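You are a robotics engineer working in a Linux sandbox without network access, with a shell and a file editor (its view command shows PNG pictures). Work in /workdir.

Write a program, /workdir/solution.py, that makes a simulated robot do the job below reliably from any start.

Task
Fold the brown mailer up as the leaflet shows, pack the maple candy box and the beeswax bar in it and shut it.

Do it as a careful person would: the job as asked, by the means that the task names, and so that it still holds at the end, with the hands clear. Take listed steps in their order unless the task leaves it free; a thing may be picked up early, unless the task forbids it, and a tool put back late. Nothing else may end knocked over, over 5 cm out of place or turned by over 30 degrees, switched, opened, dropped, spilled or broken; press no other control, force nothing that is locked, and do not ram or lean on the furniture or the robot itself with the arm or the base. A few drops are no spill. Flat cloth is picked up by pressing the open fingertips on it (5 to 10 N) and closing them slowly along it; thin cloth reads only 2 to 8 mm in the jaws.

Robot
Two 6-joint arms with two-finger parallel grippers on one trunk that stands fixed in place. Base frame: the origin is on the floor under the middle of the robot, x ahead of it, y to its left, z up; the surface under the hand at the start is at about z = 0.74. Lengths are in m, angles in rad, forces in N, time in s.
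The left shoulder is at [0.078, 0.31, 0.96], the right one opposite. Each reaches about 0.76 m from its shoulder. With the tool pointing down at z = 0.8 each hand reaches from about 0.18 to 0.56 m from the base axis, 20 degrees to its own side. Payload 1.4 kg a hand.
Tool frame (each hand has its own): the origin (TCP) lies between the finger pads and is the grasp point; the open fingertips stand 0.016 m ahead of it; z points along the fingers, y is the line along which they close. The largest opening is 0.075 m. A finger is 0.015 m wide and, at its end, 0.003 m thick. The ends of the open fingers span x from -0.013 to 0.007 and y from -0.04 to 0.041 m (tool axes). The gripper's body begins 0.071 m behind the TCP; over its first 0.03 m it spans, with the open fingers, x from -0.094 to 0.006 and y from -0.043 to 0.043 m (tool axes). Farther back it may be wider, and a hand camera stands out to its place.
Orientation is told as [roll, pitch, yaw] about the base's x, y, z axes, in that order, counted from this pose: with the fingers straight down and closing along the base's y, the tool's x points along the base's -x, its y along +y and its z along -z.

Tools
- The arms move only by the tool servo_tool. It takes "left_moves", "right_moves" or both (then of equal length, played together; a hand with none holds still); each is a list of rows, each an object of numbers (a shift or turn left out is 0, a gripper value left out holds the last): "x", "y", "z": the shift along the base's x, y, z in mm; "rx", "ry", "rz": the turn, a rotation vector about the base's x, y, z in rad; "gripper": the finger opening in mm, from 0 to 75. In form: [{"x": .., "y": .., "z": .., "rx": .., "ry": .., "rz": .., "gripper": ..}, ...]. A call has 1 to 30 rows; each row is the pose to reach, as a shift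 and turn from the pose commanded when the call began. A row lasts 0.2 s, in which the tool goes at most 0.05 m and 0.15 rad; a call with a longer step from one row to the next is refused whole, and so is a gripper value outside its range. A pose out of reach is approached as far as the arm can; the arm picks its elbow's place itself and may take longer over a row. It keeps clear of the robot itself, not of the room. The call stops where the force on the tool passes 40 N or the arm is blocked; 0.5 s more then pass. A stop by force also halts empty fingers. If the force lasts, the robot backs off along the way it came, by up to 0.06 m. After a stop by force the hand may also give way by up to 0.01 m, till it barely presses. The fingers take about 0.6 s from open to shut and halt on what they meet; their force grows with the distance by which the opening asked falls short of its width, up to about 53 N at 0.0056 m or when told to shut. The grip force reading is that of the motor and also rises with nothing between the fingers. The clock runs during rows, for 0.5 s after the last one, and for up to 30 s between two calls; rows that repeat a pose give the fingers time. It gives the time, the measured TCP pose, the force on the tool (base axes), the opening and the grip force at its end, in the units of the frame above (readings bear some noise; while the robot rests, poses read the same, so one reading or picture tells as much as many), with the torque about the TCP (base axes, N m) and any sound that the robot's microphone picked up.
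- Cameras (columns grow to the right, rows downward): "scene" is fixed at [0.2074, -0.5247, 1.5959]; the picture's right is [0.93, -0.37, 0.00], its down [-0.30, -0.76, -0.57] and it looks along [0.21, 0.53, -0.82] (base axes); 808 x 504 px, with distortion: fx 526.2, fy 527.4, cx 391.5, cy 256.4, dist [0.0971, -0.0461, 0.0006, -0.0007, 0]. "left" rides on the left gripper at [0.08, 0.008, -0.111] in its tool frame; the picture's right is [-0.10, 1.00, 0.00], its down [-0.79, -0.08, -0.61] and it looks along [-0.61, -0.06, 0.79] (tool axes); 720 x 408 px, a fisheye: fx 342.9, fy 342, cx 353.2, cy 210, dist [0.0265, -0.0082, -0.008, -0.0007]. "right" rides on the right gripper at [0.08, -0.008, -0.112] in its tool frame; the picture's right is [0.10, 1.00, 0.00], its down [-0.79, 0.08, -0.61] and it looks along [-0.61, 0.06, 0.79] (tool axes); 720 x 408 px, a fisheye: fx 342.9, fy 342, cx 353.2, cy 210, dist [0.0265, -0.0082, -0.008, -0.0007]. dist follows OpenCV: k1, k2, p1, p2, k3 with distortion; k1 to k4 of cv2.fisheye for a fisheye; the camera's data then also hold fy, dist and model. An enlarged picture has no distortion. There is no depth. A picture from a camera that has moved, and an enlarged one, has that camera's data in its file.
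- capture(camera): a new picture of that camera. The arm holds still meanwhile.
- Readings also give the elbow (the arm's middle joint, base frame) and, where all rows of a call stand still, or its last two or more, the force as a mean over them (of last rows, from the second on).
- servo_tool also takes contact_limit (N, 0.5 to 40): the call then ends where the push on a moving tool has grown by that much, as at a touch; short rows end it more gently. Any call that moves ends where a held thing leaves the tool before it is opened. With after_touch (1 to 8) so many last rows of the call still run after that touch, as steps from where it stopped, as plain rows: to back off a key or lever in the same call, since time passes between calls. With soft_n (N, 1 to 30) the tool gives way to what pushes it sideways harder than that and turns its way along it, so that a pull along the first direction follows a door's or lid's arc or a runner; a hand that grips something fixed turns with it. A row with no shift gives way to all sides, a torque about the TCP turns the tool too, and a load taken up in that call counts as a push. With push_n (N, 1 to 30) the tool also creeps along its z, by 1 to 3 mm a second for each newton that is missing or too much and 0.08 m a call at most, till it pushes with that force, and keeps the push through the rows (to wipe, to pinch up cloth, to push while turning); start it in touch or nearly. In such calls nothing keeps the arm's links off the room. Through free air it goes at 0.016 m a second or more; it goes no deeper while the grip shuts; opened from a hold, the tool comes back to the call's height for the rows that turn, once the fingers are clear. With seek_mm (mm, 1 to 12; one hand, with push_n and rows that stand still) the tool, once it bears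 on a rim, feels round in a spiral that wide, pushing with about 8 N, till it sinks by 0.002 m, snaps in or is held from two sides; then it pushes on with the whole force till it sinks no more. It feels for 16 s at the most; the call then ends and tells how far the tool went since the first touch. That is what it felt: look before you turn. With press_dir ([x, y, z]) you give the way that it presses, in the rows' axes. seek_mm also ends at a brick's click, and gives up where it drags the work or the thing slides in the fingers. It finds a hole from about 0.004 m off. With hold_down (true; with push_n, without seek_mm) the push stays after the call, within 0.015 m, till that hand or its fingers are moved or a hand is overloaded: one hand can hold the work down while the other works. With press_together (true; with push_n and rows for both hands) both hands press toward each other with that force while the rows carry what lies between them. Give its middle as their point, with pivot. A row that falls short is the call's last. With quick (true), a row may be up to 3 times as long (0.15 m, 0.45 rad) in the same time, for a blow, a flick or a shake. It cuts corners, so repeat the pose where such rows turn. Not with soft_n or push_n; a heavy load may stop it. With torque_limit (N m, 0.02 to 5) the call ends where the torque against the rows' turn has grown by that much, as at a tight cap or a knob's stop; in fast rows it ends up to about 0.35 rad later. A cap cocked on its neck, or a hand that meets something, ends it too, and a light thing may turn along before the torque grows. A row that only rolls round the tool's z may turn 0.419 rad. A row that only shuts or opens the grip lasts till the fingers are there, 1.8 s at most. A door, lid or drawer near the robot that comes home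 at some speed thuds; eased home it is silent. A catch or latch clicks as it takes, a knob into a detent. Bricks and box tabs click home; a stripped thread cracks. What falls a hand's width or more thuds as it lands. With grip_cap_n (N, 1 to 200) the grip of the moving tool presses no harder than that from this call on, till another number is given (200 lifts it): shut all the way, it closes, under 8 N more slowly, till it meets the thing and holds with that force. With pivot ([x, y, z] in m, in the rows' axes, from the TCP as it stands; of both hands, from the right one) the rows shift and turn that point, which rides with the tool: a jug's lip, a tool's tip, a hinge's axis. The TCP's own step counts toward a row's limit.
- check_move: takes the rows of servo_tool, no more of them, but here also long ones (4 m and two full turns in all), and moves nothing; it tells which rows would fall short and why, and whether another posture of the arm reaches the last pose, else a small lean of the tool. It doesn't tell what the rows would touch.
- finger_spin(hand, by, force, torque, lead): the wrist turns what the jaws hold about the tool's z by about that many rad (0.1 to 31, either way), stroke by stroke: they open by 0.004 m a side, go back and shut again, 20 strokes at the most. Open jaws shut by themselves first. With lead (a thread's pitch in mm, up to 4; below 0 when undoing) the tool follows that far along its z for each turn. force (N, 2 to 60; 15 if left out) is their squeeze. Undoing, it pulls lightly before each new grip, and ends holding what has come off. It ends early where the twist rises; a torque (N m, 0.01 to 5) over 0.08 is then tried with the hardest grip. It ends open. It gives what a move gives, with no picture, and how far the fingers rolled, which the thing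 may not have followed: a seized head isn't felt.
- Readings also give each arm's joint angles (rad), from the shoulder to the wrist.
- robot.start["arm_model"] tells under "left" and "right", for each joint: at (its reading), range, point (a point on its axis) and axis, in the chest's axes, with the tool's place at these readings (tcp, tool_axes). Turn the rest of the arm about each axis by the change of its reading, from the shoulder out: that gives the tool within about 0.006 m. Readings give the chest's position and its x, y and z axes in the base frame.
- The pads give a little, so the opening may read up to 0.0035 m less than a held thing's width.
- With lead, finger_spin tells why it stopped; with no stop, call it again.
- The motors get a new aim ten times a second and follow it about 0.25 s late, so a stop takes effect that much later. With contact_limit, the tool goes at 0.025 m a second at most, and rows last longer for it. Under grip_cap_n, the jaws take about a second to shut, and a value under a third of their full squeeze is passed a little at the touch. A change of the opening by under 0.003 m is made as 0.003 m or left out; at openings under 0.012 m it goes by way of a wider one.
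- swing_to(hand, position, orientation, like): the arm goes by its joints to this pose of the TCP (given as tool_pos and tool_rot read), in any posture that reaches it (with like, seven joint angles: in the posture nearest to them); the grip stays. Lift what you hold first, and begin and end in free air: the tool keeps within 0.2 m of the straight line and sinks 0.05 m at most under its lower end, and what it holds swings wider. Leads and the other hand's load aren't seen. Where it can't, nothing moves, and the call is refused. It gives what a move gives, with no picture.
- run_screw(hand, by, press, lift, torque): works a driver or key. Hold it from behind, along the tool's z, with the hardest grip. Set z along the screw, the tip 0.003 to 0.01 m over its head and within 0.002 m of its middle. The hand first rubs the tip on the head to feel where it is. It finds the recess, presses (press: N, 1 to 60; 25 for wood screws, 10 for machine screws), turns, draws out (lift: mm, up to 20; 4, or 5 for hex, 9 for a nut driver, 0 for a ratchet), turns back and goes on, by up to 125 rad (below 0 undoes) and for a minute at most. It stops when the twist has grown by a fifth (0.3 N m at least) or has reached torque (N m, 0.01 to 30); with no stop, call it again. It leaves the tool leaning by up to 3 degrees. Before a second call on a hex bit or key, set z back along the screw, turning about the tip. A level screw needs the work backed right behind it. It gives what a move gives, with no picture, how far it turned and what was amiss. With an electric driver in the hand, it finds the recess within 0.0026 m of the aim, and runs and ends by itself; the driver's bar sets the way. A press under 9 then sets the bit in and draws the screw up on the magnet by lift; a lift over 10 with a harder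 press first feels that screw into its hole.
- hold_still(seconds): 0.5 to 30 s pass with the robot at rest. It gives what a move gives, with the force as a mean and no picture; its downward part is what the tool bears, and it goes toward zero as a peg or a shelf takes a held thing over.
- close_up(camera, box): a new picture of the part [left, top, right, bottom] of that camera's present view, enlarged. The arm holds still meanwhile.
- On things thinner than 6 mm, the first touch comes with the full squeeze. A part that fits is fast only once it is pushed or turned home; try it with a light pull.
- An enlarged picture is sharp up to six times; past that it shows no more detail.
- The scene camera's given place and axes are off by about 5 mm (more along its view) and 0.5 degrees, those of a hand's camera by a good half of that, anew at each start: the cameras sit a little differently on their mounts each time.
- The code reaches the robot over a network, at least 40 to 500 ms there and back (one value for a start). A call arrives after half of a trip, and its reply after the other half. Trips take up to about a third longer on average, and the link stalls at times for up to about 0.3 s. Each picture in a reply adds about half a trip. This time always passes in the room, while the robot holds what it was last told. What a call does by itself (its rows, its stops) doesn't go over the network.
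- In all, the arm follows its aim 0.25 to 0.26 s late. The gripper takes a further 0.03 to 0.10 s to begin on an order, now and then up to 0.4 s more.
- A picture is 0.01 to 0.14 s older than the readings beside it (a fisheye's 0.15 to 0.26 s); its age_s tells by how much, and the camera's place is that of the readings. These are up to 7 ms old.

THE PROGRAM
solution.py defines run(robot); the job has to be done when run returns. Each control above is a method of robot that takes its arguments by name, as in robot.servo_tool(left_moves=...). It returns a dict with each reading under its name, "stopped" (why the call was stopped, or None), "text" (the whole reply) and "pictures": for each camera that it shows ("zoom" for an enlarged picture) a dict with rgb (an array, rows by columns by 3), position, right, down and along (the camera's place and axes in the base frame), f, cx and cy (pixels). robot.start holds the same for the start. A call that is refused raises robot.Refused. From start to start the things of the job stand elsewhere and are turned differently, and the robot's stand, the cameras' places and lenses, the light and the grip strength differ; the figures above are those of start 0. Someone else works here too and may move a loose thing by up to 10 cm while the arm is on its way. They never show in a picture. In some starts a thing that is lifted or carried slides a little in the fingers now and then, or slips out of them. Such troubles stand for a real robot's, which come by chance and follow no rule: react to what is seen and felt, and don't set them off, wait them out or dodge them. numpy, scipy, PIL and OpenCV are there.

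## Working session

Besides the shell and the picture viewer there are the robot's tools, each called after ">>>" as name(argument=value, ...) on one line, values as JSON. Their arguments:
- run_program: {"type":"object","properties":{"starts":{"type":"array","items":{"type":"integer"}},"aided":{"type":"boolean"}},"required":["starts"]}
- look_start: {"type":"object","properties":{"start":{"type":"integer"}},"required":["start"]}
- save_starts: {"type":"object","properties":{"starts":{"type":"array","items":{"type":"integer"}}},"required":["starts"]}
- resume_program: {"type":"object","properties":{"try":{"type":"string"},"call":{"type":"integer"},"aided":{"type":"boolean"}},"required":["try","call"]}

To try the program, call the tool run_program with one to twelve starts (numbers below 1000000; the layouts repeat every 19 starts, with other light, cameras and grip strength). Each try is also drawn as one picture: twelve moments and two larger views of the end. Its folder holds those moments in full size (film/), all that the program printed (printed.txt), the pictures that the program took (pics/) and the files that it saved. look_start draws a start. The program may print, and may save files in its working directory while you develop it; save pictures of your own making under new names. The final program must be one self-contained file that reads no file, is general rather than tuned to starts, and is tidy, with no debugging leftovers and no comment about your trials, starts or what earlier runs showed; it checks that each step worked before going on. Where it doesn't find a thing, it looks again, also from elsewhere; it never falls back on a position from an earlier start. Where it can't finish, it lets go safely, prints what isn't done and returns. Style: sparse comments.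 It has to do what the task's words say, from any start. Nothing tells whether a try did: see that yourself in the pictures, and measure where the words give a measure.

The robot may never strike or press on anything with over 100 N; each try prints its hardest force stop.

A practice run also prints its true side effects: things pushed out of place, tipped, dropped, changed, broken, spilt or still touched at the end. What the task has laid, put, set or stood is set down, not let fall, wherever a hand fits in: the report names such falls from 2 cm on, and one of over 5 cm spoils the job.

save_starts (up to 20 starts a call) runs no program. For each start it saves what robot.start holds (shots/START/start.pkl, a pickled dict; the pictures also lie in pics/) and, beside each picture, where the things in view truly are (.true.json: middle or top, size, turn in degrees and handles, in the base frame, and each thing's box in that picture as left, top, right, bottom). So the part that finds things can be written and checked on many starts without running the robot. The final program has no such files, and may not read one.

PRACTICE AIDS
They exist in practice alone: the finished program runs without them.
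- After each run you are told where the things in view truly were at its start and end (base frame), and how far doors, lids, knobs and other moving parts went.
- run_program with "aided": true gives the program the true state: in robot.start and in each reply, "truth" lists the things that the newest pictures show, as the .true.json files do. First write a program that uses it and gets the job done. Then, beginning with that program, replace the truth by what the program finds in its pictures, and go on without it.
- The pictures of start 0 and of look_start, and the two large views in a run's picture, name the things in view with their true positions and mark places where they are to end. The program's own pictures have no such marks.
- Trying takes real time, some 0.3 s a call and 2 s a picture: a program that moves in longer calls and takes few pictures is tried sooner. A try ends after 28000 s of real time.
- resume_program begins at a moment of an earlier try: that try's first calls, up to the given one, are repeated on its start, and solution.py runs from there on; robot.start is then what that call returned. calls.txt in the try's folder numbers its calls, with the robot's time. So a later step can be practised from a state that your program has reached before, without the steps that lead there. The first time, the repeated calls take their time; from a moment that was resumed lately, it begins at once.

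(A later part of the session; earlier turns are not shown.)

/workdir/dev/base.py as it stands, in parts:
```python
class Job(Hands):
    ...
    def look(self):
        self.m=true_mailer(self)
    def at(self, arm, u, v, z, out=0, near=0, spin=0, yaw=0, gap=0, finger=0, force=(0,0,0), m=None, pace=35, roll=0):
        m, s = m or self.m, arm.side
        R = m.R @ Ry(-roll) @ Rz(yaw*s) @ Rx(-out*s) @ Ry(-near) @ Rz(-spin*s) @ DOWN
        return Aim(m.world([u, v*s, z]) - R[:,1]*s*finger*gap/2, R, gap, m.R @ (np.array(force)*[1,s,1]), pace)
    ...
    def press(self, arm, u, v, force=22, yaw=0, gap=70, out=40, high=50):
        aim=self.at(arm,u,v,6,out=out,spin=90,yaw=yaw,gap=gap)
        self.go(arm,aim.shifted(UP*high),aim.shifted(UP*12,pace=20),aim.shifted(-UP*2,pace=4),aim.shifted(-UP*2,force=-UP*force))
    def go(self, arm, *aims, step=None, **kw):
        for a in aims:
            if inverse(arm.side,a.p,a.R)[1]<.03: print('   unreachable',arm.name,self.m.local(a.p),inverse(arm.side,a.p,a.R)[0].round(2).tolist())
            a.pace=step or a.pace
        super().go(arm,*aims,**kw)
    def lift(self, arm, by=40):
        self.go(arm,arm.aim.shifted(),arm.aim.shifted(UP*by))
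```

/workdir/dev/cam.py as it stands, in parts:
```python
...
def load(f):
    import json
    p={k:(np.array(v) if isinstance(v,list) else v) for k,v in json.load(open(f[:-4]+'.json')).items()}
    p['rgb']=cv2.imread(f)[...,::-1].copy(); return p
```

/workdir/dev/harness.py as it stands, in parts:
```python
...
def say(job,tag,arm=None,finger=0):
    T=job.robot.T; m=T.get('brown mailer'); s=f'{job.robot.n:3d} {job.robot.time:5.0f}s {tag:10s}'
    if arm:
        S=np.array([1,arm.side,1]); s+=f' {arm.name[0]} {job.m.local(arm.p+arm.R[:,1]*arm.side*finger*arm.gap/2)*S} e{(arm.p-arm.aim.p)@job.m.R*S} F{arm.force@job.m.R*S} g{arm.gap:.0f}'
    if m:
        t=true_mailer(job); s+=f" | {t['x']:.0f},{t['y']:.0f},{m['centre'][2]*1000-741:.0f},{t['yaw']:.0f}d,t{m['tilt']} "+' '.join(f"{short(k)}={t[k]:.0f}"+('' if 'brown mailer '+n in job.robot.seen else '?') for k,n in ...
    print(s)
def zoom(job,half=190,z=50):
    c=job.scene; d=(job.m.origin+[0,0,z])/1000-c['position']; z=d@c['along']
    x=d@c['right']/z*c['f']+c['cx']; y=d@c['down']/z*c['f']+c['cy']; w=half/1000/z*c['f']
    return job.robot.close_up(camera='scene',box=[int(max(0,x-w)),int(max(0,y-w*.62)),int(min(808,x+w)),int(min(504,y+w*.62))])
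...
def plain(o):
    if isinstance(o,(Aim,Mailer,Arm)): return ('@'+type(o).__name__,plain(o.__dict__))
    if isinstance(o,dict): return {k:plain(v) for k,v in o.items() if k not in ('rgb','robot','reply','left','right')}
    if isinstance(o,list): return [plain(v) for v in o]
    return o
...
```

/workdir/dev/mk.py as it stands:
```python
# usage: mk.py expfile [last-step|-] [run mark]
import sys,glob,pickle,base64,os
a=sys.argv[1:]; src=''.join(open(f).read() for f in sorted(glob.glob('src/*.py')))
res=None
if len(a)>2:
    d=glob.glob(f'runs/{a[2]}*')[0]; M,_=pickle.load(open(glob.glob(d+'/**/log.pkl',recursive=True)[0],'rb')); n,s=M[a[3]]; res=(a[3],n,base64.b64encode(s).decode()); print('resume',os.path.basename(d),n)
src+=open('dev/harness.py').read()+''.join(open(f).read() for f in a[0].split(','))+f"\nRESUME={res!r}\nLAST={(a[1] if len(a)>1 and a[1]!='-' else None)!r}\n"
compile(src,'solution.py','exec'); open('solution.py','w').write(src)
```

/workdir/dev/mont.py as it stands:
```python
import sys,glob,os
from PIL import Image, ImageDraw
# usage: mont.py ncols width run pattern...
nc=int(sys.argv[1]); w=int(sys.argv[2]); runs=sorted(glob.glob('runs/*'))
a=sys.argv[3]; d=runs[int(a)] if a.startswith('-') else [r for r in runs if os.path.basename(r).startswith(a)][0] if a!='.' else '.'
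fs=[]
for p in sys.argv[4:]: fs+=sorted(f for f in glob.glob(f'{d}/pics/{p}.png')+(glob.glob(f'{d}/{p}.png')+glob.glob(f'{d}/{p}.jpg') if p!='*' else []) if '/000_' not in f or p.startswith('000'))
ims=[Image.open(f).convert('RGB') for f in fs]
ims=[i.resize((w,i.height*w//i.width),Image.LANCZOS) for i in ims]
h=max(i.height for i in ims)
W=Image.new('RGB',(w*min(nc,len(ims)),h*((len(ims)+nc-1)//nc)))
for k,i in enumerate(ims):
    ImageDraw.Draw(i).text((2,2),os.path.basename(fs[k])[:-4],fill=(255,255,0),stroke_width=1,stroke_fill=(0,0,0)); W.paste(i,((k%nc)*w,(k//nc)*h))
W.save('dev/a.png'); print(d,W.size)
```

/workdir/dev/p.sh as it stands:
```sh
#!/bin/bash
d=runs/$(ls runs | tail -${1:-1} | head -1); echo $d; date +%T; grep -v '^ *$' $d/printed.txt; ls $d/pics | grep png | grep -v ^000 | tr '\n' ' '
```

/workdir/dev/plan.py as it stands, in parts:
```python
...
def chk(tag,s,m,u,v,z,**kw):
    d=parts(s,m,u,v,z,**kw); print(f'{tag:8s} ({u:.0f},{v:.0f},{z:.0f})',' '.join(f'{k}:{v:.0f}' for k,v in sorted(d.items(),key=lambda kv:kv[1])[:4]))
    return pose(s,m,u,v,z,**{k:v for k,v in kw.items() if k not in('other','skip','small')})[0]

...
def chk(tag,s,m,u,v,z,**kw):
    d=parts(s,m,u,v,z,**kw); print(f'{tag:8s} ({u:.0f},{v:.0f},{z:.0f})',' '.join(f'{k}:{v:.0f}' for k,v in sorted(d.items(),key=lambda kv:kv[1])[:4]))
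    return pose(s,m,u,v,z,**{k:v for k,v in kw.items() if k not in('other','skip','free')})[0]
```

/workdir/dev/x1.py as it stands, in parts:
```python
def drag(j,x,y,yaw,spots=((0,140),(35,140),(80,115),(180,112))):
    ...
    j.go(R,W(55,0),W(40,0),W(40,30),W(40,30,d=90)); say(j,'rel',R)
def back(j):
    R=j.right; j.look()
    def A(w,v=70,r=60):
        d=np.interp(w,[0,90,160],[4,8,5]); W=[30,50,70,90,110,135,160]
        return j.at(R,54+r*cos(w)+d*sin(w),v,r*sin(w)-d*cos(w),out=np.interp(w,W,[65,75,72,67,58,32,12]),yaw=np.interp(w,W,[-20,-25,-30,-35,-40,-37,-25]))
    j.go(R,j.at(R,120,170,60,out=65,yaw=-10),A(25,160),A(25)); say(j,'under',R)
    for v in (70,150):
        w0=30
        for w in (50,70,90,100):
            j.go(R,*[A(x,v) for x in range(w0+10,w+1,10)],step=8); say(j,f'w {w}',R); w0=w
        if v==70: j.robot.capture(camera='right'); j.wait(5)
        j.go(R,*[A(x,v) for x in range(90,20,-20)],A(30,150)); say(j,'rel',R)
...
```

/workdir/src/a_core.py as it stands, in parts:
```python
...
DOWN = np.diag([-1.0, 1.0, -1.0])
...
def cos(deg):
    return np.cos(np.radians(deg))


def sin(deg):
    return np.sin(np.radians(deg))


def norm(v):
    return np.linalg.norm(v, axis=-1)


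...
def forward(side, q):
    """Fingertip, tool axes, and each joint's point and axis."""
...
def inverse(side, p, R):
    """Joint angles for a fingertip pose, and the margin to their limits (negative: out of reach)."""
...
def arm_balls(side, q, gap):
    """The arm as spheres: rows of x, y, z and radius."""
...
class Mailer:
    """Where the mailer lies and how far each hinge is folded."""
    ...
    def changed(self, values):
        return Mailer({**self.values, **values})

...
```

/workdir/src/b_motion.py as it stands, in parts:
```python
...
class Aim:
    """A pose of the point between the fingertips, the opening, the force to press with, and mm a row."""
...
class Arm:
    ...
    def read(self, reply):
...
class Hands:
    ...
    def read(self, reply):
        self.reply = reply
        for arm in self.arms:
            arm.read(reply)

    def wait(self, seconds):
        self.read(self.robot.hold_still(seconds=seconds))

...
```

```bash
cd /workdir && cat > dev/t.py <<'E'
exec(open('dev/plan.py').read())
M,log=pickle.load(open('runs/028_start4/log.pkl','rb'))
for n,name,r in log[-9:]:
    q=np.array(r['right_joint angles']); R=Rotation.from_euler('xyz', r['right_tool_rot']).as_matrix() @ DOWN
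    q=inverse(-1,np.array(r['right_tool_pos'])*1000+R[:,2]*16,R)[0]+np.radians([0.31,-0.03,0.95,0.71,1.94,-4.02]); B=arm_balls(-1,q,0)
    D=(norm(B[40:62,None,:3]-B[None,-6:,:3])-B[40:62,None,3]-B[None,-6:,3]).min(1)
    print(q.round(2).tolist(),D[[9,10,11,16,17,18,19,20,21]],B[61])
E
python3 dev/t.py; python3 - <<'E'
from PIL import Image
import glob
f=sorted(glob.glob('/workdir/runs/028_start4/film/*'))[-1]; im=Image.open(f); print(im.size); im.crop((300,60,620,360)).resize((800,750),Image.LANCZOS).save('/workdir/dev/a.png')
E
```

```text
[0.07, 0.94, 1.84, 0.25, 0.45, 0.14] [114.7  99.8  89.7  75.8  61.3  69.2  79.8  92.4 107. ] [ 310.7 -235.9  807.9   16. ]
[0.07, 1.0, 1.72, 0.46, 0.29, -0.06] [106.1  89.4  77.4  65.4  62.6  72.7  85.   99.  114.7] [ 319.1 -243.7  805.4   16. ]
[0.09, 0.99, 1.65, 0.7, 0.33, -0.24] [104.9  88.6  77.2  62.9  68.5  80.   93.5 108.3 122.9] [ 320.7 -245.4  821.    16. ]
[0.14, 0.92, 1.67, 0.76, 0.42, -0.29] [107.5  92.1  81.6  65.5  71.3  82.9  96.5 111.3 124.9] [ 315.5 -241.4  838.9   16. ]
[0.17, 0.87, 1.69, 0.75, 0.49, -0.26] [110.7  96.   86.2  69.1  72.   83.3  96.4 111.  124.2] [ 311.8 -235.8  849.9   16. ]
(640, 400)Traceback (most recent call last):
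  File "/workdir/dev/t.py", line 4, in <module>
    q=np.array(r['right_joint angles']); R=Rotation.from_euler('xyz', r['right_tool_rot']).as_matrix() @ DOWN
               ~^^^^^^^^^^^^^^^^^^^^^^
KeyError: 'right_joint angles'
```

View /workdir/dev/a.png

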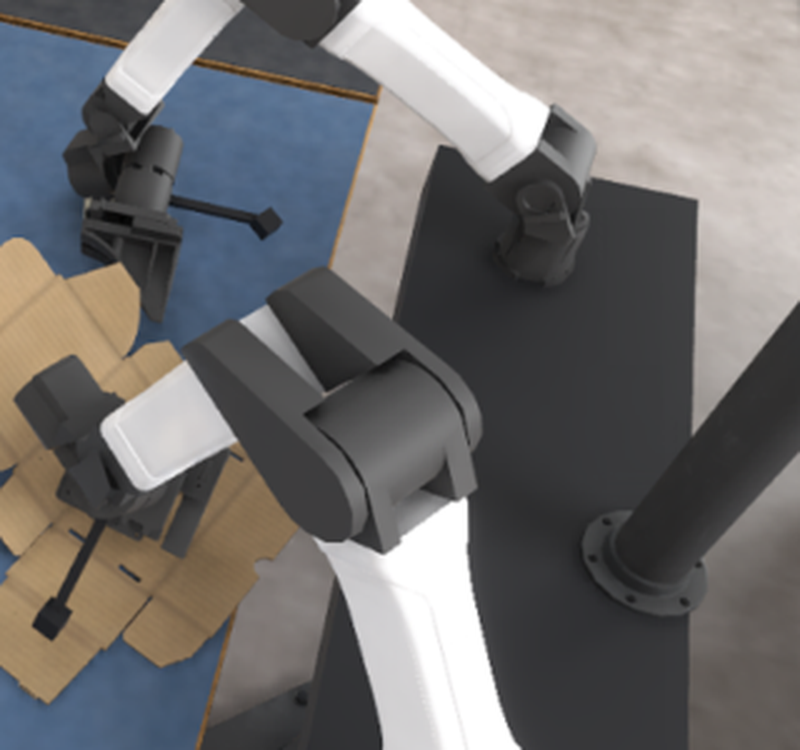

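```bash
cd /workdir && cat > dev/x3.py <<'E'

def probe(j):
    a=j.right
    for q5,q6 in ((.9,-.6),(.6,-.6),(.35,-.6),(.35,0),(.6,.6),(1.2,0)):
        J=lambda q4:Aim(*forward(-1,np.array([-.1,.6,1.5,q4,q5,q6]))[:2],0)
        try:
            j.go(a,J(.6)); j.go(a,*[J(q) for q in np.arange(.7,1.46,.05)]); print(q5,q6,'ok',a.q.round(2).tolist())
        except Trouble: print(q5,q6,'stop',a.q.round(2).tolist())
STEPS=[probe]
E
python3 dev/mk.py dev/base.py,dev/x3.py
```

```text
(no output)
```

>>> run_program(starts=[4], aided=true)

```text
start 4: the program ran to its end; ended at 37 s after 12 calls; force stops 0; side effects: none; picture: runs/029_start4/film.png
truly, at the start (base frame, m): brown mailer middle [0.419, 0.02, 0.741], turned -72.0 degrees; maple candy box middle [0.542, 0.26, 0.749], turned -105.0 degrees; brown mailer inside top [0.423, 0.021, 0.743], turned -72.0 degrees; beeswax bar middle [0.485, -0.336, 0.748], turned 107.0 degrees; brown mailer right front ear middle [0.372, -0.109, 0.741], turned to -0.0 degrees (shut 90.0, open 0.0); brown mailer front wall middle [0.338, -0.006, 0.741], turned to 0.0 degrees (shut 90.0, open 0.0); brown mailer right outer wall middle [0.455, -0.094, 0.741], turned to -0.0 degrees (shut 90.0, open 0.0); brown mailer right wall top middle [0.466, -0.128, 0.741], turned to 0.0 degrees (shut 90.0, open 0.0); brown mailer right inner wall middle [0.476, -0.16, 0.741], turned to 0.0 degrees (shut 90.0, open 0.0); brown mailer left front ear middle [0.306, 0.098, 0.741], turned to -0.0 degrees (shut 90.0, open 0.0); brown mailer right back ear middle [0.532, -0.058, 0.741], turned to 0.0 degrees (shut 90.0, open 0.0); brown mailer back wall middle [0.5, 0.046, 0.741], turned to -0.0 degrees (shut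 90.0, open 0.0); brown mailer left outer wall middle [0.382, 0.134, 0.741], turned to -0.0 degrees (shut 90.0, open 0.0); brown mailer left inner wall middle [0.361, 0.2, 0.741], turned to 0.0 degrees (shut 90.0, open 0.0); brown mailer left wall top middle [0.372, 0.167, 0.741], turned to 0.0 degrees (shut 90.0, open 0.0); brown mailer right lid wing middle [0.611, -0.024, 0.741], turned to 0.0 degrees (shut 90.0, open 0.0)
truly, at the end (base frame, m): brown mailer middle [0.419, 0.02, 0.741], turned -72.0 degrees; maple candy box middle [0.542, 0.26, 0.749], turned -105.0 degrees; brown mailer inside top [0.423, 0.021, 0.743], turned -72.0 degrees; beeswax bar middle [0.485, -0.336, 0.748], turned 107.0 degrees; brown mailer right front ear middle [0.372, -0.109, 0.741], turned to -0.0 degrees (shut 90.0, open 0.0); brown mailer right inner wall middle [0.476, -0.16, 0.741], turned to 0.0 degrees (shut 90.0, open 0.0); brown mailer right wall top middle [0.466, -0.128, 0.741], turned to 0.0 degrees (shut 90.0, open 0.0); brown mailer right outer wall middle [0.455, -0.094, 0.741], turned to -0.0 degrees (shut 90.0, open 0.0); brown mailer front wall middle [0.338, -0.006, 0.741], turned to 0.0 degrees (shut 90.0, open 0.0); brown mailer right back ear middle [0.532, -0.058, 0.741], turned to 0.0 degrees (shut 90.0, open 0.0); brown mailer left inner wall middle [0.361, 0.2, 0.741], turned to 0.0 degrees (shut 90.0, open 0.0); brown mailer back wall middle [0.5, 0.046, 0.741], turned to -0.0 degrees (shut 90.0, open 0.0); brown mailer right lid wing middle [0.611, -0.024, 0.741], turned to 0.0 degrees (shut 90.0, open 0.0); brown mailer left front ear middle [0.306, 0.098, 0.741], turned to -0.0 degrees (shut 90.0, open 0.0); brown mailer left wall top middle [0.372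, 0.167, 0.741], turned to 0.0 degrees (shut 90.0, open 0.0); brown mailer left outer wall middle [0.382, 0.134, 0.741], turned to -0.0 degrees (shut 90.0, open 0.0)
truly, parts that move: brown mailer right front ear turns from 90 (shut) to 0 (open) degrees: -0 at the start, -0 to -0 on the way, -0 at the end; brown mailer front wall turns from 90 (shut) to 0 (open) degrees: 0 at the start, 0 to 0 on the way, 0 at the end; brown mailer right outer wall turns from 90 (shut) to 0 (open) degrees: -0 at the start, -0 to -0 on the way, -0 at the end; brown mailer right wall top turns from 90 (shut) to 0 (open) degrees: 0 at the start, 0 to 0 on the way, 0 at the end; brown mailer right inner wall turns from 90 (shut) to 0 (open) degrees: 0 at the start, 0 to 0 on the way, 0 at the end; brown mailer left front ear turns from 90 (shut) to 0 (open) degrees: -0 at the start, -0 to -0 on the way, -0 at the end; brown mailer right back ear turns from 90 (shut) to 0 (open) degrees: 0 at the start, 0 to 0 on the way, 0 at the end; brown mailer back wall turns from 90 (shut) to 0 (open) degrees: -0 at the start, -0 to -0 on the way, -0 at the end
```

```bash
cd /workdir && dev/p.sh
```

```text
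runs/029_start4
09:51:42
0.9 -0.6 ok [-0.1, 0.6, 1.49, 1.45, 0.9, -0.6]
0.6 -0.6 ok [-0.1, 0.61, 1.51, 1.43, 0.6, -0.58]
0.35 -0.6 ok [-0.1, 0.61, 1.51, 1.43, 0.35, -0.58]
0.35 0 ok [-0.1, 0.61, 1.52, 1.45, 0.36, 0.01]
0.6 0.6 ok [-0.1, 0.61, 1.5, 1.45, 0.61, 0.61]
1.2 0 ok [-0.1, 0.61, 1.51, 1.44, 1.21, -0.0]
 12    37s MARK probe | 419,20,0,18d,t0 
real 25
```

```bash
cd /workdir && python3 - <<'E'
s=open('dev/x1.py').read()
s=s[:s.index('def back')]+'''def place2(j):
    j.lift(j.left); j.go(j.right,j.at(j.right,60,200,150,out=30)); j.look()
    drag(j,362,0,0,((0,140),(35,140)))
def back(j):
    R=j.right; j.look()
    j.press(j.left,10,148,25,out=45); say(j,'hold',j.left); j.look()
    def A(w,v=62,r=72,k=1):
        d=np.interp(w,[0,90,160],[4,6,3]); W=[30,50,70,90,110,135,160]; F=k*np.radians(min(w/2,max(0,w-30)))*290/r
        return j.at(R,54+r*cos(w)+d*sin(w),v,r*sin(w)-d*cos(w),out=np.interp(w,W,[60,65,65,60,48,32,10]),yaw=np.interp(w,W,[-20,-20,-20,-25,-34,-37,-25]),spin=np.interp(w,W,[10,0,-15,-13,-7,0,0]),force=(-F*sin(w),0,F*cos(w)))
    j.go(R,j.at(R,60,190,90,out=55,yaw=-15),A(22,160),A(22)); say(j,'under',R)
    w0=30
    for w in (50,70,90,110,130,150,160):
        j.go(R,*[A(x) for x in range(w0+10,w+1,10)],step=8); say(j,f'w {w}',R); w0=w
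    j.robot.capture(camera='right'); j.wait(8); say(j,'held',R)
    j.go(R,*[A(x,k=(x-80)/80) for x in range(150,70,-10)],A(70,k=0),A(70,160,k=0)); say(j,'rel',R); zoom(j)
def front(j):
    R=j.right; j.lift(j.left); j.look()
    j.go(R,j.at(R,40,190,120,out=40),j.at(R,-100,90,60,out=20,spin=90,gap=50))
    j.press(j.left,-5,40,25,out=40,yaw=-10); say(j,'hold',j.left); j.look()
    kw=dict(near=10,out=20,spin=90,gap=50,finger=-1); v=45; N=7
    j.go(R,j.at(R,-131,v,25,**kw))
    j.go(R,j.at(R,-127,v,0,force=(0,0,-1),**kw),j.at(R,-112,v,0,force=(0,0,-1),**kw),j.at(R,-117,v,0,force=(N,0,-1),**kw),step=4); say(j,'touch',R,-1)
    E=lambda a,N,T=.5: j.at(R,-54-63*cos(a),v,63*sin(a),force=(N*cos(a*.75)+T*sin(a),0,T*cos(a)-N*sin(a*.75)),**kw)
    j.go(R,*[E(a,N,.5+a/25) for a in range(8,65,8)],step=8,rest=5); say(j,'lift',R,-1); j.robot.capture(camera='right')
    j.go(R,E(32,N,0),E(32,0,0),j.at(R,-132,v,45,**kw)); say(j,'rel',R,-1)
STEPS=[place,wing,lid_up,place2,back,front]
'''
open('dev/x1.py','w').write(s)
E
cat > dev/t.py <<'E'
exec(open('dev/plan.py').read())
m0=Mailer(dict(x=362,y=0,yaw=0,back=88)).changed({('wing',-1):28})
for yaw in (-10,0):
  H=chk('hold',1,m0,-5,40,3,out=40,spin=90,gap=70,yaw=yaw)
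  for a in (0,30,64): chk('f',-1,m0.changed({'front':a}),-54-63*cos(a)-10*(a==0),45,63*sin(a),near=10,out=20,spin=90,gap=50,finger=-1,other=H)
E
python3 dev/t.py
python3 dev/mk.py dev/base.py,dev/x1.py - 028 lid_up; tail -12 runs/028*/calls.txt
```

```text
hold     (-5,40,3) body/tuck:-18 tuck:-10 table:10 body/table:27
f        (-127,45,0) plate:0 front:4 arm:6 table:7
f        (-109,45,31) arm:3 front:9 plate:9 table:38
f        (-82,45,57) arm:7 front:9 plate:23 body/front:52
hold     (-5,40,3) body/tuck:-8 back:-1 table:10 body/table:27
f        (-127,45,0) plate:0 front:4 arm:5 table:7
f        (-109,45,31) arm:1 front:9 plate:9 table:38
f        (-82,45,57) arm:5 front:9 plate:23 body/front:52
resume 028_start4 21
19 58.3 s servo_tool
20 62.9 s hold_still
21 65.8 s servo_tool
22 68.8 s servo_tool
23 70.2 s servo_tool
24 71.6 s servo_tool
25 73.0 s servo_tool
26 74.0 s servo_tool
27 74.2 s capture
28 79.8 s hold_still
29 82.1 s servo_tool
30 83.8 s servo_tool
```

```bash
cd /workdir && python3 - <<'E'
s=open('dev/x1.py').read()
s=s[:s.index('def front')]+'''def front(j):
    R=j.right; j.look()
    j.go(R,j.at(R,-100,90,60,out=20,spin=90,gap=50))
    j.press(j.left,38,45,25,out=42,gap=20); say(j,'hold',j.left); j.look()
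    kw=dict(near=10,out=20,spin=90,gap=50,finger=-1); v=55; N=7
    j.go(R,j.at(R,-131,v,25,**kw))
    j.go(R,j.at(R,-127,v,1,force=(0,0,-1),**kw),j.at(R,-112,v,1,force=(0,0,-1),**kw),j.at(R,-117,v,1,force=(N,0,-1),**kw),step=4); say(j,'touch',R,-1)
    E=lambda a,N,T=.5,r=63: j.at(R,-54-r*cos(a),v,r*sin(a)+1,force=(N*cos(a*.75)+T*sin(a),0,T*cos(a)-N*sin(a*.75)),**kw)
    j.go(R,*[E(a,N,.5+a/25) for a in range(8,73,8)],step=8,rest=8); say(j,'lift',R,-1); j.robot.capture(camera='right')
    j.go(R,E(36,N,0),E(36,0,0),j.at(R,-128,v,50,**kw)); say(j,'rel',R,-1)
    j.go(R,j.at(R,-126,v,15,**kw))
    w0=20
    for w in (50,90,130,150,160):
        j.go(R,*[E(a,0,a/22,50) for a in range(w0+10,w+1,10)],step=8); say(j,f'w {w}',R,-1); w0=w
    j.robot.capture(camera='right'); j.wait(8); say(j,'held',R,-1)
    j.go(R,*[E(a,0,(a-70)/12,50) for a in range(150,60,-10)],E(70,0,0,100)); say(j,'rel',R,-1)
    j.go(R,j.at(R,-40,170,120,out=30,spin=45)); j.lift(j.left,90)
STEPS=[place,wing,lid_up,place2,front,back]
'''
open('dev/x1.py','w').write(s)
E
python3 dev/mk.py dev/base.py,dev/x1.py - 028 lid_up
```

```text
resume 028_start4 21
```

>>> resume_program(try="028_start4", call=21, aided=true)

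```text
start 4: the program ran to its end; ended at 157 s after 34 calls; force stops 0; side effects: gift box left roll is still touched; picture: runs/030_start4/film.png
truly, at the start (base frame, m): brown mailer middle [0.419, 0.02, 0.741], turned -72.0 degrees; maple candy box middle [0.542, 0.26, 0.749], turned -105.0 degrees; brown mailer inside top [0.423, 0.021, 0.743], turned -72.0 degrees; beeswax bar middle [0.485, -0.336, 0.748], turned 107.0 degrees; brown mailer right front ear middle [0.372, -0.109, 0.741], turned to -0.0 degrees (shut 90.0, open 0.0); brown mailer front wall middle [0.338, -0.006, 0.741], turned to 0.0 degrees (shut 90.0, open 0.0); brown mailer right outer wall middle [0.455, -0.094, 0.741], turned to -0.0 degrees (shut 90.0, open 0.0); brown mailer right wall top middle [0.466, -0.128, 0.741], turned to 0.0 degrees (shut 90.0, open 0.0); brown mailer right inner wall middle [0.476, -0.16, 0.741], turned to 0.0 degrees (shut 90.0, open 0.0); brown mailer left front ear middle [0.306, 0.098, 0.741], turned to -0.0 degrees (shut 90.0, open 0.0); brown mailer right back ear middle [0.532, -0.058, 0.741], turned to 0.0 degrees (shut 90.0, open 0.0); brown mailer back wall middle [0.5, 0.046, 0.741], turned to -0.0 degrees (shut 90.0, open 0.0); brown mailer left outer wall middle [0.382, 0.134, 0.741], turned to -0.0 degrees (shut 90.0, open 0.0); brown mailer left inner wall middle [0.361, 0.2, 0.741], turned to 0.0 degrees (shut 90.0, open 0.0); brown mailer left wall top middle [0.372, 0.167, 0.741], turned to 0.0 degrees (shut 90.0, open 0.0); brown mailer right lid wing middle [0.611, -0.024, 0.741], turned to 0.0 degrees (shut 90.0, open 0.0)
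truly, at the end (base frame, m): brown mailer middle [0.297, 0.004, 0.742], turned -111.0 degrees; maple candy box middle [0.542, 0.26, 0.749], turned -105.0 degrees; brown mailer inside top [0.301, 0.002, 0.743], turned -111.0 degrees; beeswax bar middle [0.485, -0.336, 0.748], turned 107.0 degrees; brown mailer left inner wall middle [0.364, 0.181, 0.742], turned to 0.5 degrees (shut 90.0, open 0.0); brown mailer left wall top middle [0.352, 0.149, 0.741], turned to 0.1 degrees (shut 90.0, open 0.0); brown mailer left outer wall middle [0.34, 0.116, 0.741], turned to 0.0 degrees (shut 90.0, open 0.0); brown mailer left back ear middle [0.405, 0.079, 0.764], turned to -1.2 degrees (shut 90.0, open 0.0); brown mailer right lid wing middle [0.373, -0.129, 0.839], turned to 28.3 degrees (shut 90.0, open 0.0); brown mailer left front ear middle [0.257, 0.135, 0.743], turned to 1.4 degrees (shut 90.0, open 0.0); brown mailer lid middle [0.416, -0.041, 0.832], turned to 1.0 degrees (shut 90.0, open 0.0); brown mailer tuck flap middle [0.462, -0.059, 0.894], turned to 0.0 degrees (shut 90.0, open 0.0); brown mailer right back ear middle [0.327, -0.124, 0.765], turned to 1.4 degrees (shut 90.0, open 0.0); brown mailer left lid wing middle [0.451, 0.053, 0.832], turned to -0.0 degrees (shut 90.0, open 0.0); brown mailer back wall middle [0.367, -0.022, 0.766], turned to 50.7 degrees (shut 90.0, open 0.0); brown mailer front wall middle [0.218, 0.034, 0.742], turned to 1.0 degrees (shut 90.0, open 0.0)
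truly, parts that move: brown mailer right front ear turns from 90 (shut) to 0 (open) degrees: -0 at the start, -0 to -0 on the way, 0 at the end; brown mailer front wall turns from 90 (shut) to 0 (open) degrees: 0 at the start, 0 to 1.1 on the way, 1 at the end; brown mailer right outer wall turns from 90 (shut) to 0 (open) degrees: -0 at the start, -0.3 to 0.1 on the way, -0.3 at the end; brown mailer right wall top turns from 90 (shut) to 0 (open) degrees: 0 at the start, 0 to 0.4 on the way, 0.3 at the end; brown mailer right inner wall turns from 90 (shut) to 0 (open) degrees: 0 at the start, 0 to 0 on the way, 0 at the end; brown mailer left front ear turns from 90 (shut) to 0 (open) degrees: -0 at the start, -0 to 6.6 on the way, 1.4 at the end; brown mailer right back ear turns from 90 (shut) to 0 (open) degrees: 0 at the start, 0 to 11.1 on the way, 1.4 at the end; brown mailer back wall turns from 90 (shut) to 0 (open) degrees: -0 at the start, -0 to 97.5 on the way, 50.7 at the end
```

```bash
cd /workdir && dev/p.sh; python3 dev/mont.py 2 600 -1 '*'
```

```text
runs/030_start4
09:55:19
 25    80s dragged    | 350,3,1,-4d,t0 back=28 Rw=28
 25    80s MARK place2 | 350,3,1,-4d,t0 back=28 Rw=28
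 27    88s hold       l [25.2 48.  -4.7] e[-12.8   3.   -8.7] F[-0.2  1.1 26.6] g20 | 351,3,0,-4d,t0 back=25 Rw=28?
 29    92s touch      r [-122.    60.3   -1.6] e[-4.6  5.2 -3.1] F[-4.7 -1.1 -3. ] g51 | 351,3,0,-4d,t0 back=25 Rw=28?
 30    98s lift       r [-39.8  55.7  61.1] e[32.9  1.5  3.2] F[-1.7  0.7  0.5] g50 | 353,2,0,-2d,t0 back=25 Rw=28?
 32   100s rel        r [-123.7   55.8   50.4] e[4.3 0.7 0.9] F[ 0.4 -1.5  0.5] g50 | 353,2,0,-2d,t0 back=25 Rw=28?
 34   103s w 50       r [-72.4  46.5  45.6] e[13.5 -8.3  7.5] F[ 0.1 -0.3 -2.1] g50 | 353,2,0,-2d,t0 back=25 Rw=28?
 35   105s w 90       r [-30.   47.7  56.8] e[23.5 -6.8  7.9] F[-0.6  2.3  0.6] g50 | 353,2,0,-2d,t0 back=25 Rw=28?
 36   108s w 130      r [-1.6 57.1 37.4] e[19.9  2.5 -0.1] F[-1.6  0.3 -0.2] g50 | 353,2,0,-2d,t0 back=25 Rw=28?
 37   109s w 150      r [-2.2 62.4 16.8] e[ 8.4  7.5 -8.5] F[-1.2  1.2  0.4] g50 | 353,2,0,-2d,t0 back=25 Rw=28?
 38   110s w 160      r [-7.9 65.7  5.2] e[ -0.8  10.7 -13. ] F[-1.5 -0.1  1.2] g50 | 353,2,0,-2d,t0 back=25 Rw=28?
 40   119s held       r [-8.2 65.4  5.1] e[ -1.1  10.4 -13.1] F[-1.6  1.6  0. ] g50 | 353,2,0,-2d,t0 back=25 Rw=28?
 41   122s rel        r [-85.3  50.3  98.2] e[ 2.9 -4.7  3.7] F[-0.2 -0.5 -1.5] g50 | 353,2,0,-2d,t0 back=25 Rw=28?
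 43   127s MARK front | 353,2,1,-2d,t0 back=25 Rw=28?
 44   131s hold       l [  3.5 154.6  -1.8] e[-6.5  6.6 -5.8] F[ 2.3  2.8 26. ] g70 | 353,2,1,-2d,t0 back=25 Rw=28?
   unreachable right [ 122.4 -160.    22.8] [0.01, 1.54, 0.43, 1.54, 0.6, -0.74]
 45   134s under      r [126.6  74.6  20.2] e[ 4.2 12.6 -2.6] F[0.  3.8 1.5] g0 | 358,4,4,0d,t2 back=20 Lfe=2 Lo=2 Rw=41
 46   135s w 50       r [114.1  68.3  50.2] e[ 9.9  6.3 -1.6] F[ 7.4  1.9 -0.6] g0 | 358,4,11,0d,t6 back=32 lid=-6 Lfe=4 Lo=4 Rw=28
 47   137s w 70       r [89.4 68.8 65.2] e[ 5.5  6.8 -0.5] F[ 4.6  3.1 -0.4] g0 | 350,4,15,-2d,t7 back=48 Lfe=3 Lo=5 Lt=3 Rw=21
 48   138s w 90       r [52.6 65.3 68.1] e[-7.4  3.3 -3.9] F[ 4.2 -0.7 -1.6] g0 | 339,5,33,-6d,t15 back=48 Lfe=3 Lo=7 Lt=8 Rbe=3 Rw=21
 49   140s w 110      r [27.2 68.2 64. ] e[-7.   6.2 -5.4] F[5.  1.3 0.3] g0 | 330,5,37,-10d,t17 back=57 Lfe=4 Lbe=-3 Lo=8 Lt=9 Rbe=11 Rw=21
 50   141s w 130      r [-3.6 76.4 49.8] e[-14.7  14.4  -8.1] F[5.4 3.1 0.2] g0 | 310,6,38,-17d,t18 back=64 Lfe=4 Lbe=-5 Lo=8 Lt=9 Rbe=5 Rw=30
 51   143s w 150      r [-26.9  91.1  31. ] e[-20.2  29.1  -8. ] F[3.6 5.5 1.7] g0 | 302,5,26,-19d,t13 back=88 Lfe=7 Lbe=-9 Lo=9 Lt=4 Rw=37
 52   144s w 160      r [-25.2  77.4  14.3] e[-12.5  15.4 -13.2] F[ 3.5  0.3 -0.7] g0 | 298,4,12,-21d,t6 back=98 lid=2 Lfe=3 Lbe=-5 Lo=4 Lt=2 Rw=28
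 54   152s held       r [-23.6  76.5  13.5] e[-11.   14.5 -14. ] F[ 3.2  0.4 -1.1] g0 | 297,4,10,-21d,t5 back=97 lid=2 Lfe=3 Lbe=-5 Lo=4 Lt=2 Rw=28
   unreachable right [  83.8 -160.    65.8] [-0.02, 1.3, 0.91, 1.54, 0.54, -0.43]
 55   157s rel        r [ 91.7 161.2  64.3] e[ 7.9  1.2 -1.4] F[-2.1  0.8  1.3] g0 | 297,4,1,-21d,t0 back=51 Rw=28
Traceback (most recent call last):
  File "solution.py", line 364, in run
    f(job); mark(job,f.__name__)
    ~^^^^^
  File "solution.py", line 451, in back
    j.go(R,*[A(x,k=(x-80)/80) for x in range(150,70,-10)],A(70,k=0),A(70,160,k=0)); say(j,'rel',R); zoom(j)
                                                                                                    ~~~~^^^
  File "solution.py", line 339, in zoom
    x=d@c['right']/z*c['f']+c['cx']; y=d@c['down']/z*c['f']+c['cy']; w=half/1000/z*c['f']
        ~^^^^^^^^^
KeyError: 'right'
 55   157s failed     | 297,4,1,-21d,t0 back=51 Rw=28
real 105
048_right.png 057_right.png 075_right.png runs/030_start4 (1200, 680)
```

View /workdir/dev/a.png

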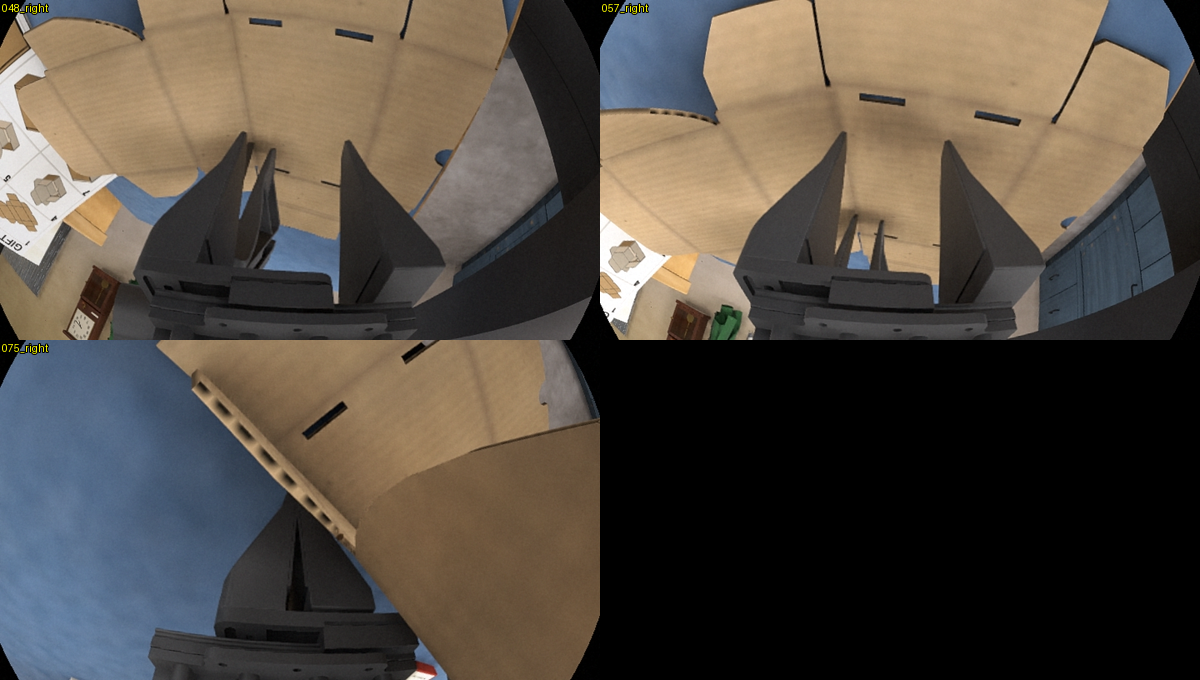

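```bash
cd /workdir && sed -i "s/if k not in ('rgb','robot','reply','left','right')}/if k not in ('rgb','robot','reply') and not (k in ('left','right') and isinstance(v,Arm))}/" dev/harness.py && python3 - <<'E'
s=open('dev/harness.py').read()
s=s.replace("    c=job.scene; d=","    if 'right' not in job.scene: job.scene['right']=np.cross(job.scene['down'],job.scene['along'])\n    c=job.scene; d=")
open('dev/harness.py','w').write(s)
s=open('dev/x1.py').read()
a=s.index('def place2'); b=s.index('def front')
s=s[:a]+'''def behind(j,w,v=62,r=72,k=1,rest=30):
    d=np.interp(w,[0,90,160],[4,6,3]); W=[30,50,70,90,110,135,160]; F=k*np.radians(min(w/2,max(0,w-rest)))*290/r
    return j.at(j.right,54+r*cos(w)+d*sin(w),v,r*sin(w)-d*cos(w),out=np.interp(w,W,[60,62,62,58,48,32,10]),yaw=np.interp(w,W,[-22,-25,-27,-30,-34,-37,-25])-(j.m['yaw']<-10)*j.m['yaw']*.5,spin=np.interp(w,W,[10,0,-10,-10,-7,0,0]),force=(-F*sin(w),0,F*cos(w)))
def back1(j):
    R=j.right; j.look()
    j.go(R,j.at(R,90,170,70,out=55,yaw=-15),behind(j,22,160),behind(j,22)); say(j,'under',R)
    w0=30
    for w in (50,70,90,110):
        j.go(R,*[behind(j,x) for x in range(w0+10,w+1,10)],step=8); say(j,f'w {w}',R); w0=w
    j.wait(6)
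    j.go(R,*[behind(j,x,rest=60) for x in range(100,40,-10)],behind(j,50,150,k=0)); say(j,'rel',R)
def place2(j):
    j.go(j.right,j.at(j.right,60,200,150,out=30)); j.lift(j.left); j.look()
    drag(j,385,0,0,((0,140),))
def back(j):
    R=j.right; j.look()
    j.press(j.left,15,143,25,out=45); say(j,'hold',j.left); j.look()
    j.go(R,j.at(R,60,190,90,out=55,yaw=-15),behind(j,50,150,k=0),behind(j,50,k=0)); say(j,'under',R)
    w0=50
    for w in (70,90,110,130,150,160):
        j.go(R,*[behind(j,x,rest=60) for x in range(w0+10,w+1,10)],step=8); say(j,f'w {w}',R); w0=w
    j.robot.capture(camera='right'); j.wait(8); say(j,'held',R)
    j.go(R,*[behind(j,x,rest=88) for x in range(150,60,-10)],behind(j,70,150,k=0)); say(j,'rel',R); zoom(j)
'''+s[b:].replace('lid_up,place2','lid_up,back1,place2').replace('j.press(j.left,38,45,25,out=42,gap=20)','j.press(j.left,30,45,25,out=42,gap=20,yaw=-10)')
open('dev/x1.py','w').write(s)
E
python3 dev/mk.py dev/base.py,dev/x1.py - 028 lid_up
```

```text
resume 028_start4 21
```

>>> resume_program(try="028_start4", call=21, aided=true)

```text
start 4: the program ran to its end; ended at 175 s after 41 calls; force stops 0; side effects: gift box left side is still touched; picture: runs/031_start4/film.png
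truly, at the start (base frame, m): brown mailer middle [0.419, 0.02, 0.741], turned -72.0 degrees; maple candy box middle [0.542, 0.26, 0.749], turned -105.0 degrees; brown mailer inside top [0.423, 0.021, 0.743], turned -72.0 degrees; beeswax bar middle [0.485, -0.336, 0.748], turned 107.0 degrees; brown mailer right front ear middle [0.372, -0.109, 0.741], turned to -0.0 degrees (shut 90.0, open 0.0); brown mailer front wall middle [0.338, -0.006, 0.741], turned to 0.0 degrees (shut 90.0, open 0.0); brown mailer right outer wall middle [0.455, -0.094, 0.741], turned to -0.0 degrees (shut 90.0, open 0.0); brown mailer right wall top middle [0.466, -0.128, 0.741], turned to 0.0 degrees (shut 90.0, open 0.0); brown mailer right inner wall middle [0.476, -0.16, 0.741], turned to 0.0 degrees (shut 90.0, open 0.0); brown mailer left front ear middle [0.306, 0.098, 0.741], turned to -0.0 degrees (shut 90.0, open 0.0); brown mailer right back ear middle [0.532, -0.058, 0.741], turned to 0.0 degrees (shut 90.0, open 0.0); brown mailer back wall middle [0.5, 0.046, 0.741], turned to -0.0 degrees (shut 90.0, open 0.0); brown mailer left outer wall middle [0.382, 0.134, 0.741], turned to -0.0 degrees (shut 90.0, open 0.0); brown mailer left inner wall middle [0.361, 0.2, 0.741], turned to 0.0 degrees (shut 90.0, open 0.0); brown mailer left wall top middle [0.372, 0.167, 0.741], turned to 0.0 degrees (shut 90.0, open 0.0); brown mailer right lid wing middle [0.611, -0.024, 0.741], turned to 0.0 degrees (shut 90.0, open 0.0)
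truly, at the end (base frame, m): brown mailer middle [0.384, 0.006, 0.742], turned -92.0 degrees; maple candy box middle [0.542, 0.26, 0.749], turned -105.0 degrees; brown mailer inside top [0.388, 0.005, 0.743], turned -92.0 degrees; beeswax bar middle [0.485, -0.336, 0.748], turned 107.0 degrees; brown mailer left wall top middle [0.39, 0.16, 0.742], turned to 1.2 degrees (shut 90.0, open 0.0); brown mailer left inner wall middle [0.391, 0.195, 0.742], turned to -0.0 degrees (shut 90.0, open 0.0); brown mailer left outer wall middle [0.389, 0.125, 0.741], turned to -0.0 degrees (shut 90.0, open 0.0); brown mailer left back ear middle [0.463, 0.112, 0.763], turned to 1.4 degrees (shut 90.0, open 0.0); brown mailer right back ear middle [0.451, -0.105, 0.767], turned to 15.5 degrees (shut 90.0, open 0.0); brown mailer right lid wing middle [0.536, -0.083, 0.798], turned to 75.5 degrees (shut 90.0, open 0.0); brown mailer left front ear middle [0.304, 0.117, 0.742], turned to 1.2 degrees (shut 90.0, open 0.0); brown mailer right wall top middle [0.379, -0.149, 0.742], turned to 0.2 degrees (shut 90.0, open 0.0); brown mailer right inner wall middle [0.378, -0.183, 0.742], turned to -0.0 degrees (shut 90.0, open 0.0); brown mailer right outer wall middle [0.38, -0.114, 0.742], turned to 0.0 degrees (shut 90.0, open 0.0); brown mailer left lid wing middle [0.538, 0.1, 0.776], turned to 0.0 degrees (shut 90.0, open 0.0); brown mailer back wall middle [0.461, 0.003, 0.764], turned to 45.3 degrees (shut 90.0, open 0.0)
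truly, parts that move: brown mailer right front ear turns from 90 (shut) to 0 (open) degrees: -0 at the start, -0 to -0 on the way, 0 at the end; brown mailer front wall turns from 90 (shut) to 0 (open) degrees: 0 at the start, 0 to 0 on the way, -0 at the end; brown mailer right outer wall turns from 90 (shut) to 0 (open) degrees: -0 at the start, -0 to 0.1 on the way, 0 at the end; brown mailer right wall top turns from 90 (shut) to 0 (open) degrees: 0 at the start, 0 to 0.3 on the way, 0.2 at the end; brown mailer right inner wall turns from 90 (shut) to 0 (open) degrees: 0 at the start, 0 to 0 on the way, -0 at the end; brown mailer left front ear turns from 90 (shut) to 0 (open) degrees: -0 at the start, -0 to 4.1 on the way, 1.2 at the end; brown mailer right back ear turns from 90 (shut) to 0 (open) degrees: 0 at the start, 0 to 31 on the way, 15.5 at the end; brown mailer back wall turns from 90 (shut) to 0 (open) degrees: -0 at the start, -0 to 94.8 on the way, 45.3 at the end
```

```bash
cd /workdir && dev/p.sh; python3 dev/mont.py 2 600 -1 '*'
```

```text
runs/031_start4
09:58:45
 22    69s under      r [122.7  71.7  17.5] e[ 0.2  9.7 -5.3] F[-1.3  6.7  2.3] g0 | 327,-3,0,-19d,t0 back=20 Rw=50
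 23    71s w 50       r [113.4  72.1  34.1] e[  9.2  10.1 -17.7] F[ 4.4  3.2 -5.3] g0 | 327,-3,0,-19d,t0 back=37 lid=-18 Rw=50
 24    72s w 70       r [94.4 73.8 48.9] e[ 10.6  11.8 -16.9] F[ 5.4  4.9 -5.5] g0 | 327,-3,0,-19d,t0 back=58 lid=-44 Rw=48
 25    74s w 90       r [73.2 74.8 55.7] e[ 13.2  12.8 -16.3] F[ 7.4  4.9 -2.6] g0 | 327,-3,0,-19d,t0 back=78 lid=-65 Rw=57
 26    75s w 110      r [46.4 73.6 55.8] e[ 12.2  11.6 -13.6] F[ 8.1  1.  -1.2] g0 | 325,-1,1,-20d,t0 back=93 lid=-34 Rw=55
 28    84s rel        r [110.8 150.2  50.6] e[ 6.6  0.2 -1.2] F[-1.8  0.3  0.9] g0 | 324,-1,0,-21d,t0 back=46 lid=-30? Rw=34
 28    84s MARK back1 | 324,-1,0,-21d,t0 back=46 lid=-30? Rw=34
 32    99s dragged    | 386,4,1,-4d,t0 back=44? lid=-31? Rw=33
 32    99s MARK place2 | 386,4,1,-4d,t0 back=44? lid=-31? Rw=33
 34   107s hold       l [24.5 49.7 -4.1] e[-5.5  4.7 -8.1] F[ 0.4  0.8 25.5] g19 | 386,4,0,-4d,t0 back=42 lid=-33 Rw=33?
 36   111s touch      r [-114.2   55.1    3.2] e[3.  0.4 2.3] F[-4.5 -1.5 -0.2] g50 | 390,3,0,-1d,t0 back=42 lid=-33 Rw=33?
 37   117s lift       r [-37.6  54.   63. ] e[35.1 -0.2  5.3] F[-1.3  1.1  0.8] g50 | 394,2,0,1d,t0 back=42 lid=-33 Rw=33?
 39   119s rel        r [-123.9   55.8   51.7] e[4.  0.9 2.3] F[ 1.  -1.8 -0.1] g50 | 394,2,0,1d,t0 back=42 lid=-33 Rw=33?
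 41   122s w 50       r [-71.3  46.   44.5] e[14.7 -8.8  6.5] F[ 0.1 -0.2 -1.2] g50 | 394,2,0,1d,t0 back=42 lid=-33 Rw=33?
 42   124s w 90       r [-27.5  48.9  58.9] e[26.  -5.6 10.2] F[-1.9  1.5  0.6] g50 | 394,2,0,1d,t0 back=42 lid=-33 Rw=33?
 43   126s w 130      r [-1.  57.5 37.7] e[20.5  2.8  0.3] F[-1.3  1.   0.4] g50 | 394,2,0,1d,t0 back=42 lid=-33 Rw=33?
 44   128s w 150      r [-1.3 61.5 16.5] e[ 9.3  6.6 -8.5] F[-1.1  0.9  1.2] g50 | 394,2,0,1d,t0 back=42 lid=-33 Rw=33?
 45   129s w 160      r [-5.6 64.1  4.7] e[  1.4   9.1 -13.2] F[-1.2  0.4  1.1] g50 | 394,2,0,1d,t0 back=42 lid=-33 Rw=33?
 47   138s held       r [-5.7 63.9  4.7] e[  1.3   8.8 -13.2] F[-0.1  0.6  0.4] g50 | 394,2,0,1d,t0 back=42 lid=-33 Rw=33?
 48   141s rel        r [-85.1  49.3  98.9] e[ 3.  -5.6  4.3] F[ 0.4  0.8 -0.2] g50 | 394,2,0,1d,t0 back=42 lid=-33 Rw=33?
 50   146s MARK front | 394,2,1,1d,t0 back=42 lid=-33 Rw=33?
 51   150s hold       l [  4.  148.   -3.9] e[-11.    5.   -7.9] F[ 3.   1.1 26.1] g70 | 394,2,1,1d,t0 back=42 lid=-33? Rw=33?
   unreachable right [  60. -190.   90.] [-0.04, 1.19, 0.84, 1.53, 0.68, -0.52]
   unreachable right [ 104.2 -150.    51.9] [0.05, 1.61, 0.24, 1.54, 0.62, -0.74]
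   unreachable right [104.2 -62.   51.9] [0.21, 1.6, 0.24, 1.54, 0.54, -0.49]
 52   153s under      r [94.5 76.1 49.1] e[-9.7 14.1 -2.7] F[0.8 3.8 0. ] g0 | 394,2,11,1d,t6 back=42 lid=-43 Lfe=4 Lo=5 Lt=2 Rbe=12 Rw=62
   unreachable right [ 94.6 -62.   59.7] [0.21, 1.59, 0.24, 1.54, 0.55, -0.43]
   unreachable right [ 83.8 -62.   65.8] [0.21, 1.59, 0.24, 1.54, 0.55, -0.36]
 53   154s w 70       r [89.8 75.8 49.7] e[  5.9  13.8 -16.1] F[4.6 4.9 0.7] g0 | 394,2,9,1d,t5 back=46 lid=-52 Lfe=4 Lo=4 Lt=2 Rbe=17 Rw=62
   unreachable right [ 72.2 -62.   69.9] [0.23, 1.57, 0.24, 1.54, 0.59, -0.36]
   unreachable right [ 60. -62.  72.] [0.24, 1.55, 0.24, 1.54, 0.63, -0.35]
 54   156s w 90       r [88.9 72.1 56.2] e[ 28.9  10.1 -15.8] F[2.7 4.8 0.5] g0 | 394,3,13,1d,t7 back=48 lid=-53 Lfe=4 Lo=5 Lt=3 Rbe=17 Rw=68
   unreachable right [ 47.  -62.   71.9] [0.27, 1.52, 0.24, 1.54, 0.7, -0.33]
   unreachable right [ 34.2 -62.   69.4] [0.3, 1.39, 0.47, 1.54, 0.78, -0.32]
 55   157s w 110      r [56.  80.8 55. ] e[ 21.8  18.8 -14.4] F[8.  5.1 1.1] g0 | 383,2,13,-3d,t7 back=63 lid=-71 Lfe=4 Lbe=-3 Lo=5 Lt=2 Rbe=11 Rw=103
 56   159s w 130      r [25.4 96.7 47.1] e[ 14.4  34.7 -10.9] F[7.9 7.3 3.4] g0 | 373,2,5,-6d,t3 back=76 lid=-74 Lfe=3 Lbe=-3 Lo=3 Rbe=17 Rw=130
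 57   160s w 150      r [  3.1 101.9  40. ] e[ 9.7 39.9  1. ] F[5.7 8.3 7.2] g0 | 370,2,0,-7d,t0 back=95 lid=-88 Rbe=31 Rw=140
 58   162s w 160      r [  3.1 103.6  33.4] e[15.7 41.6  5.9] F[ 5.9  9.3 10.3] g0 | 370,2,0,-7d,t0 back=95 lid=-101 Rbe=31 Rw=132
 60   170s held       r [  3.4 104.1  33.3] e[16.  42.1  5.8] F[6.4 8.8 8.4] g0 | 370,2,0,-7d,t0 back=95 lid=-101 Rbe=31 Rw=133
   unreachable right [ 34.2 -62.   69.4] [0.3, 1.39, 0.47, 1.54, 0.78, -0.32]
   unreachable right [ 47.  -62.   71.9] [0.27, 1.52, 0.24, 1.54, 0.7, -0.33]
   unreachable right [ 60. -62.  72.] [0.24, 1.55, 0.24, 1.54, 0.63, -0.35]
   unreachable right [ 72.2 -62.   69.9] [0.23, 1.57, 0.24, 1.54, 0.59, -0.36]
   unreachable right [ 83.8 -62.   65.8] [0.21, 1.59, 0.24, 1.54, 0.55, -0.36]
   unreachable right [  83.8 -150.    65.8] [0.05, 1.6, 0.24, 1.54, 0.64, -0.61]
 61   174s rel        r [105.5 151.9  17.9] e[ 21.6   1.9 -47.8] F[0.3 0.4 0.9] g0 | 384,6,1,-2d,t0 back=95? lid=-57 Rbe=16 Rw=76
 62   174s MARK back  | 384,6,1,-2d,t0 back=45 lid=-57? Rbe=16 Rw=76
real 132
059_right.png 068_right.png 084_right.png 088_zoom.png runs/031_start4 (1200, 752)
```

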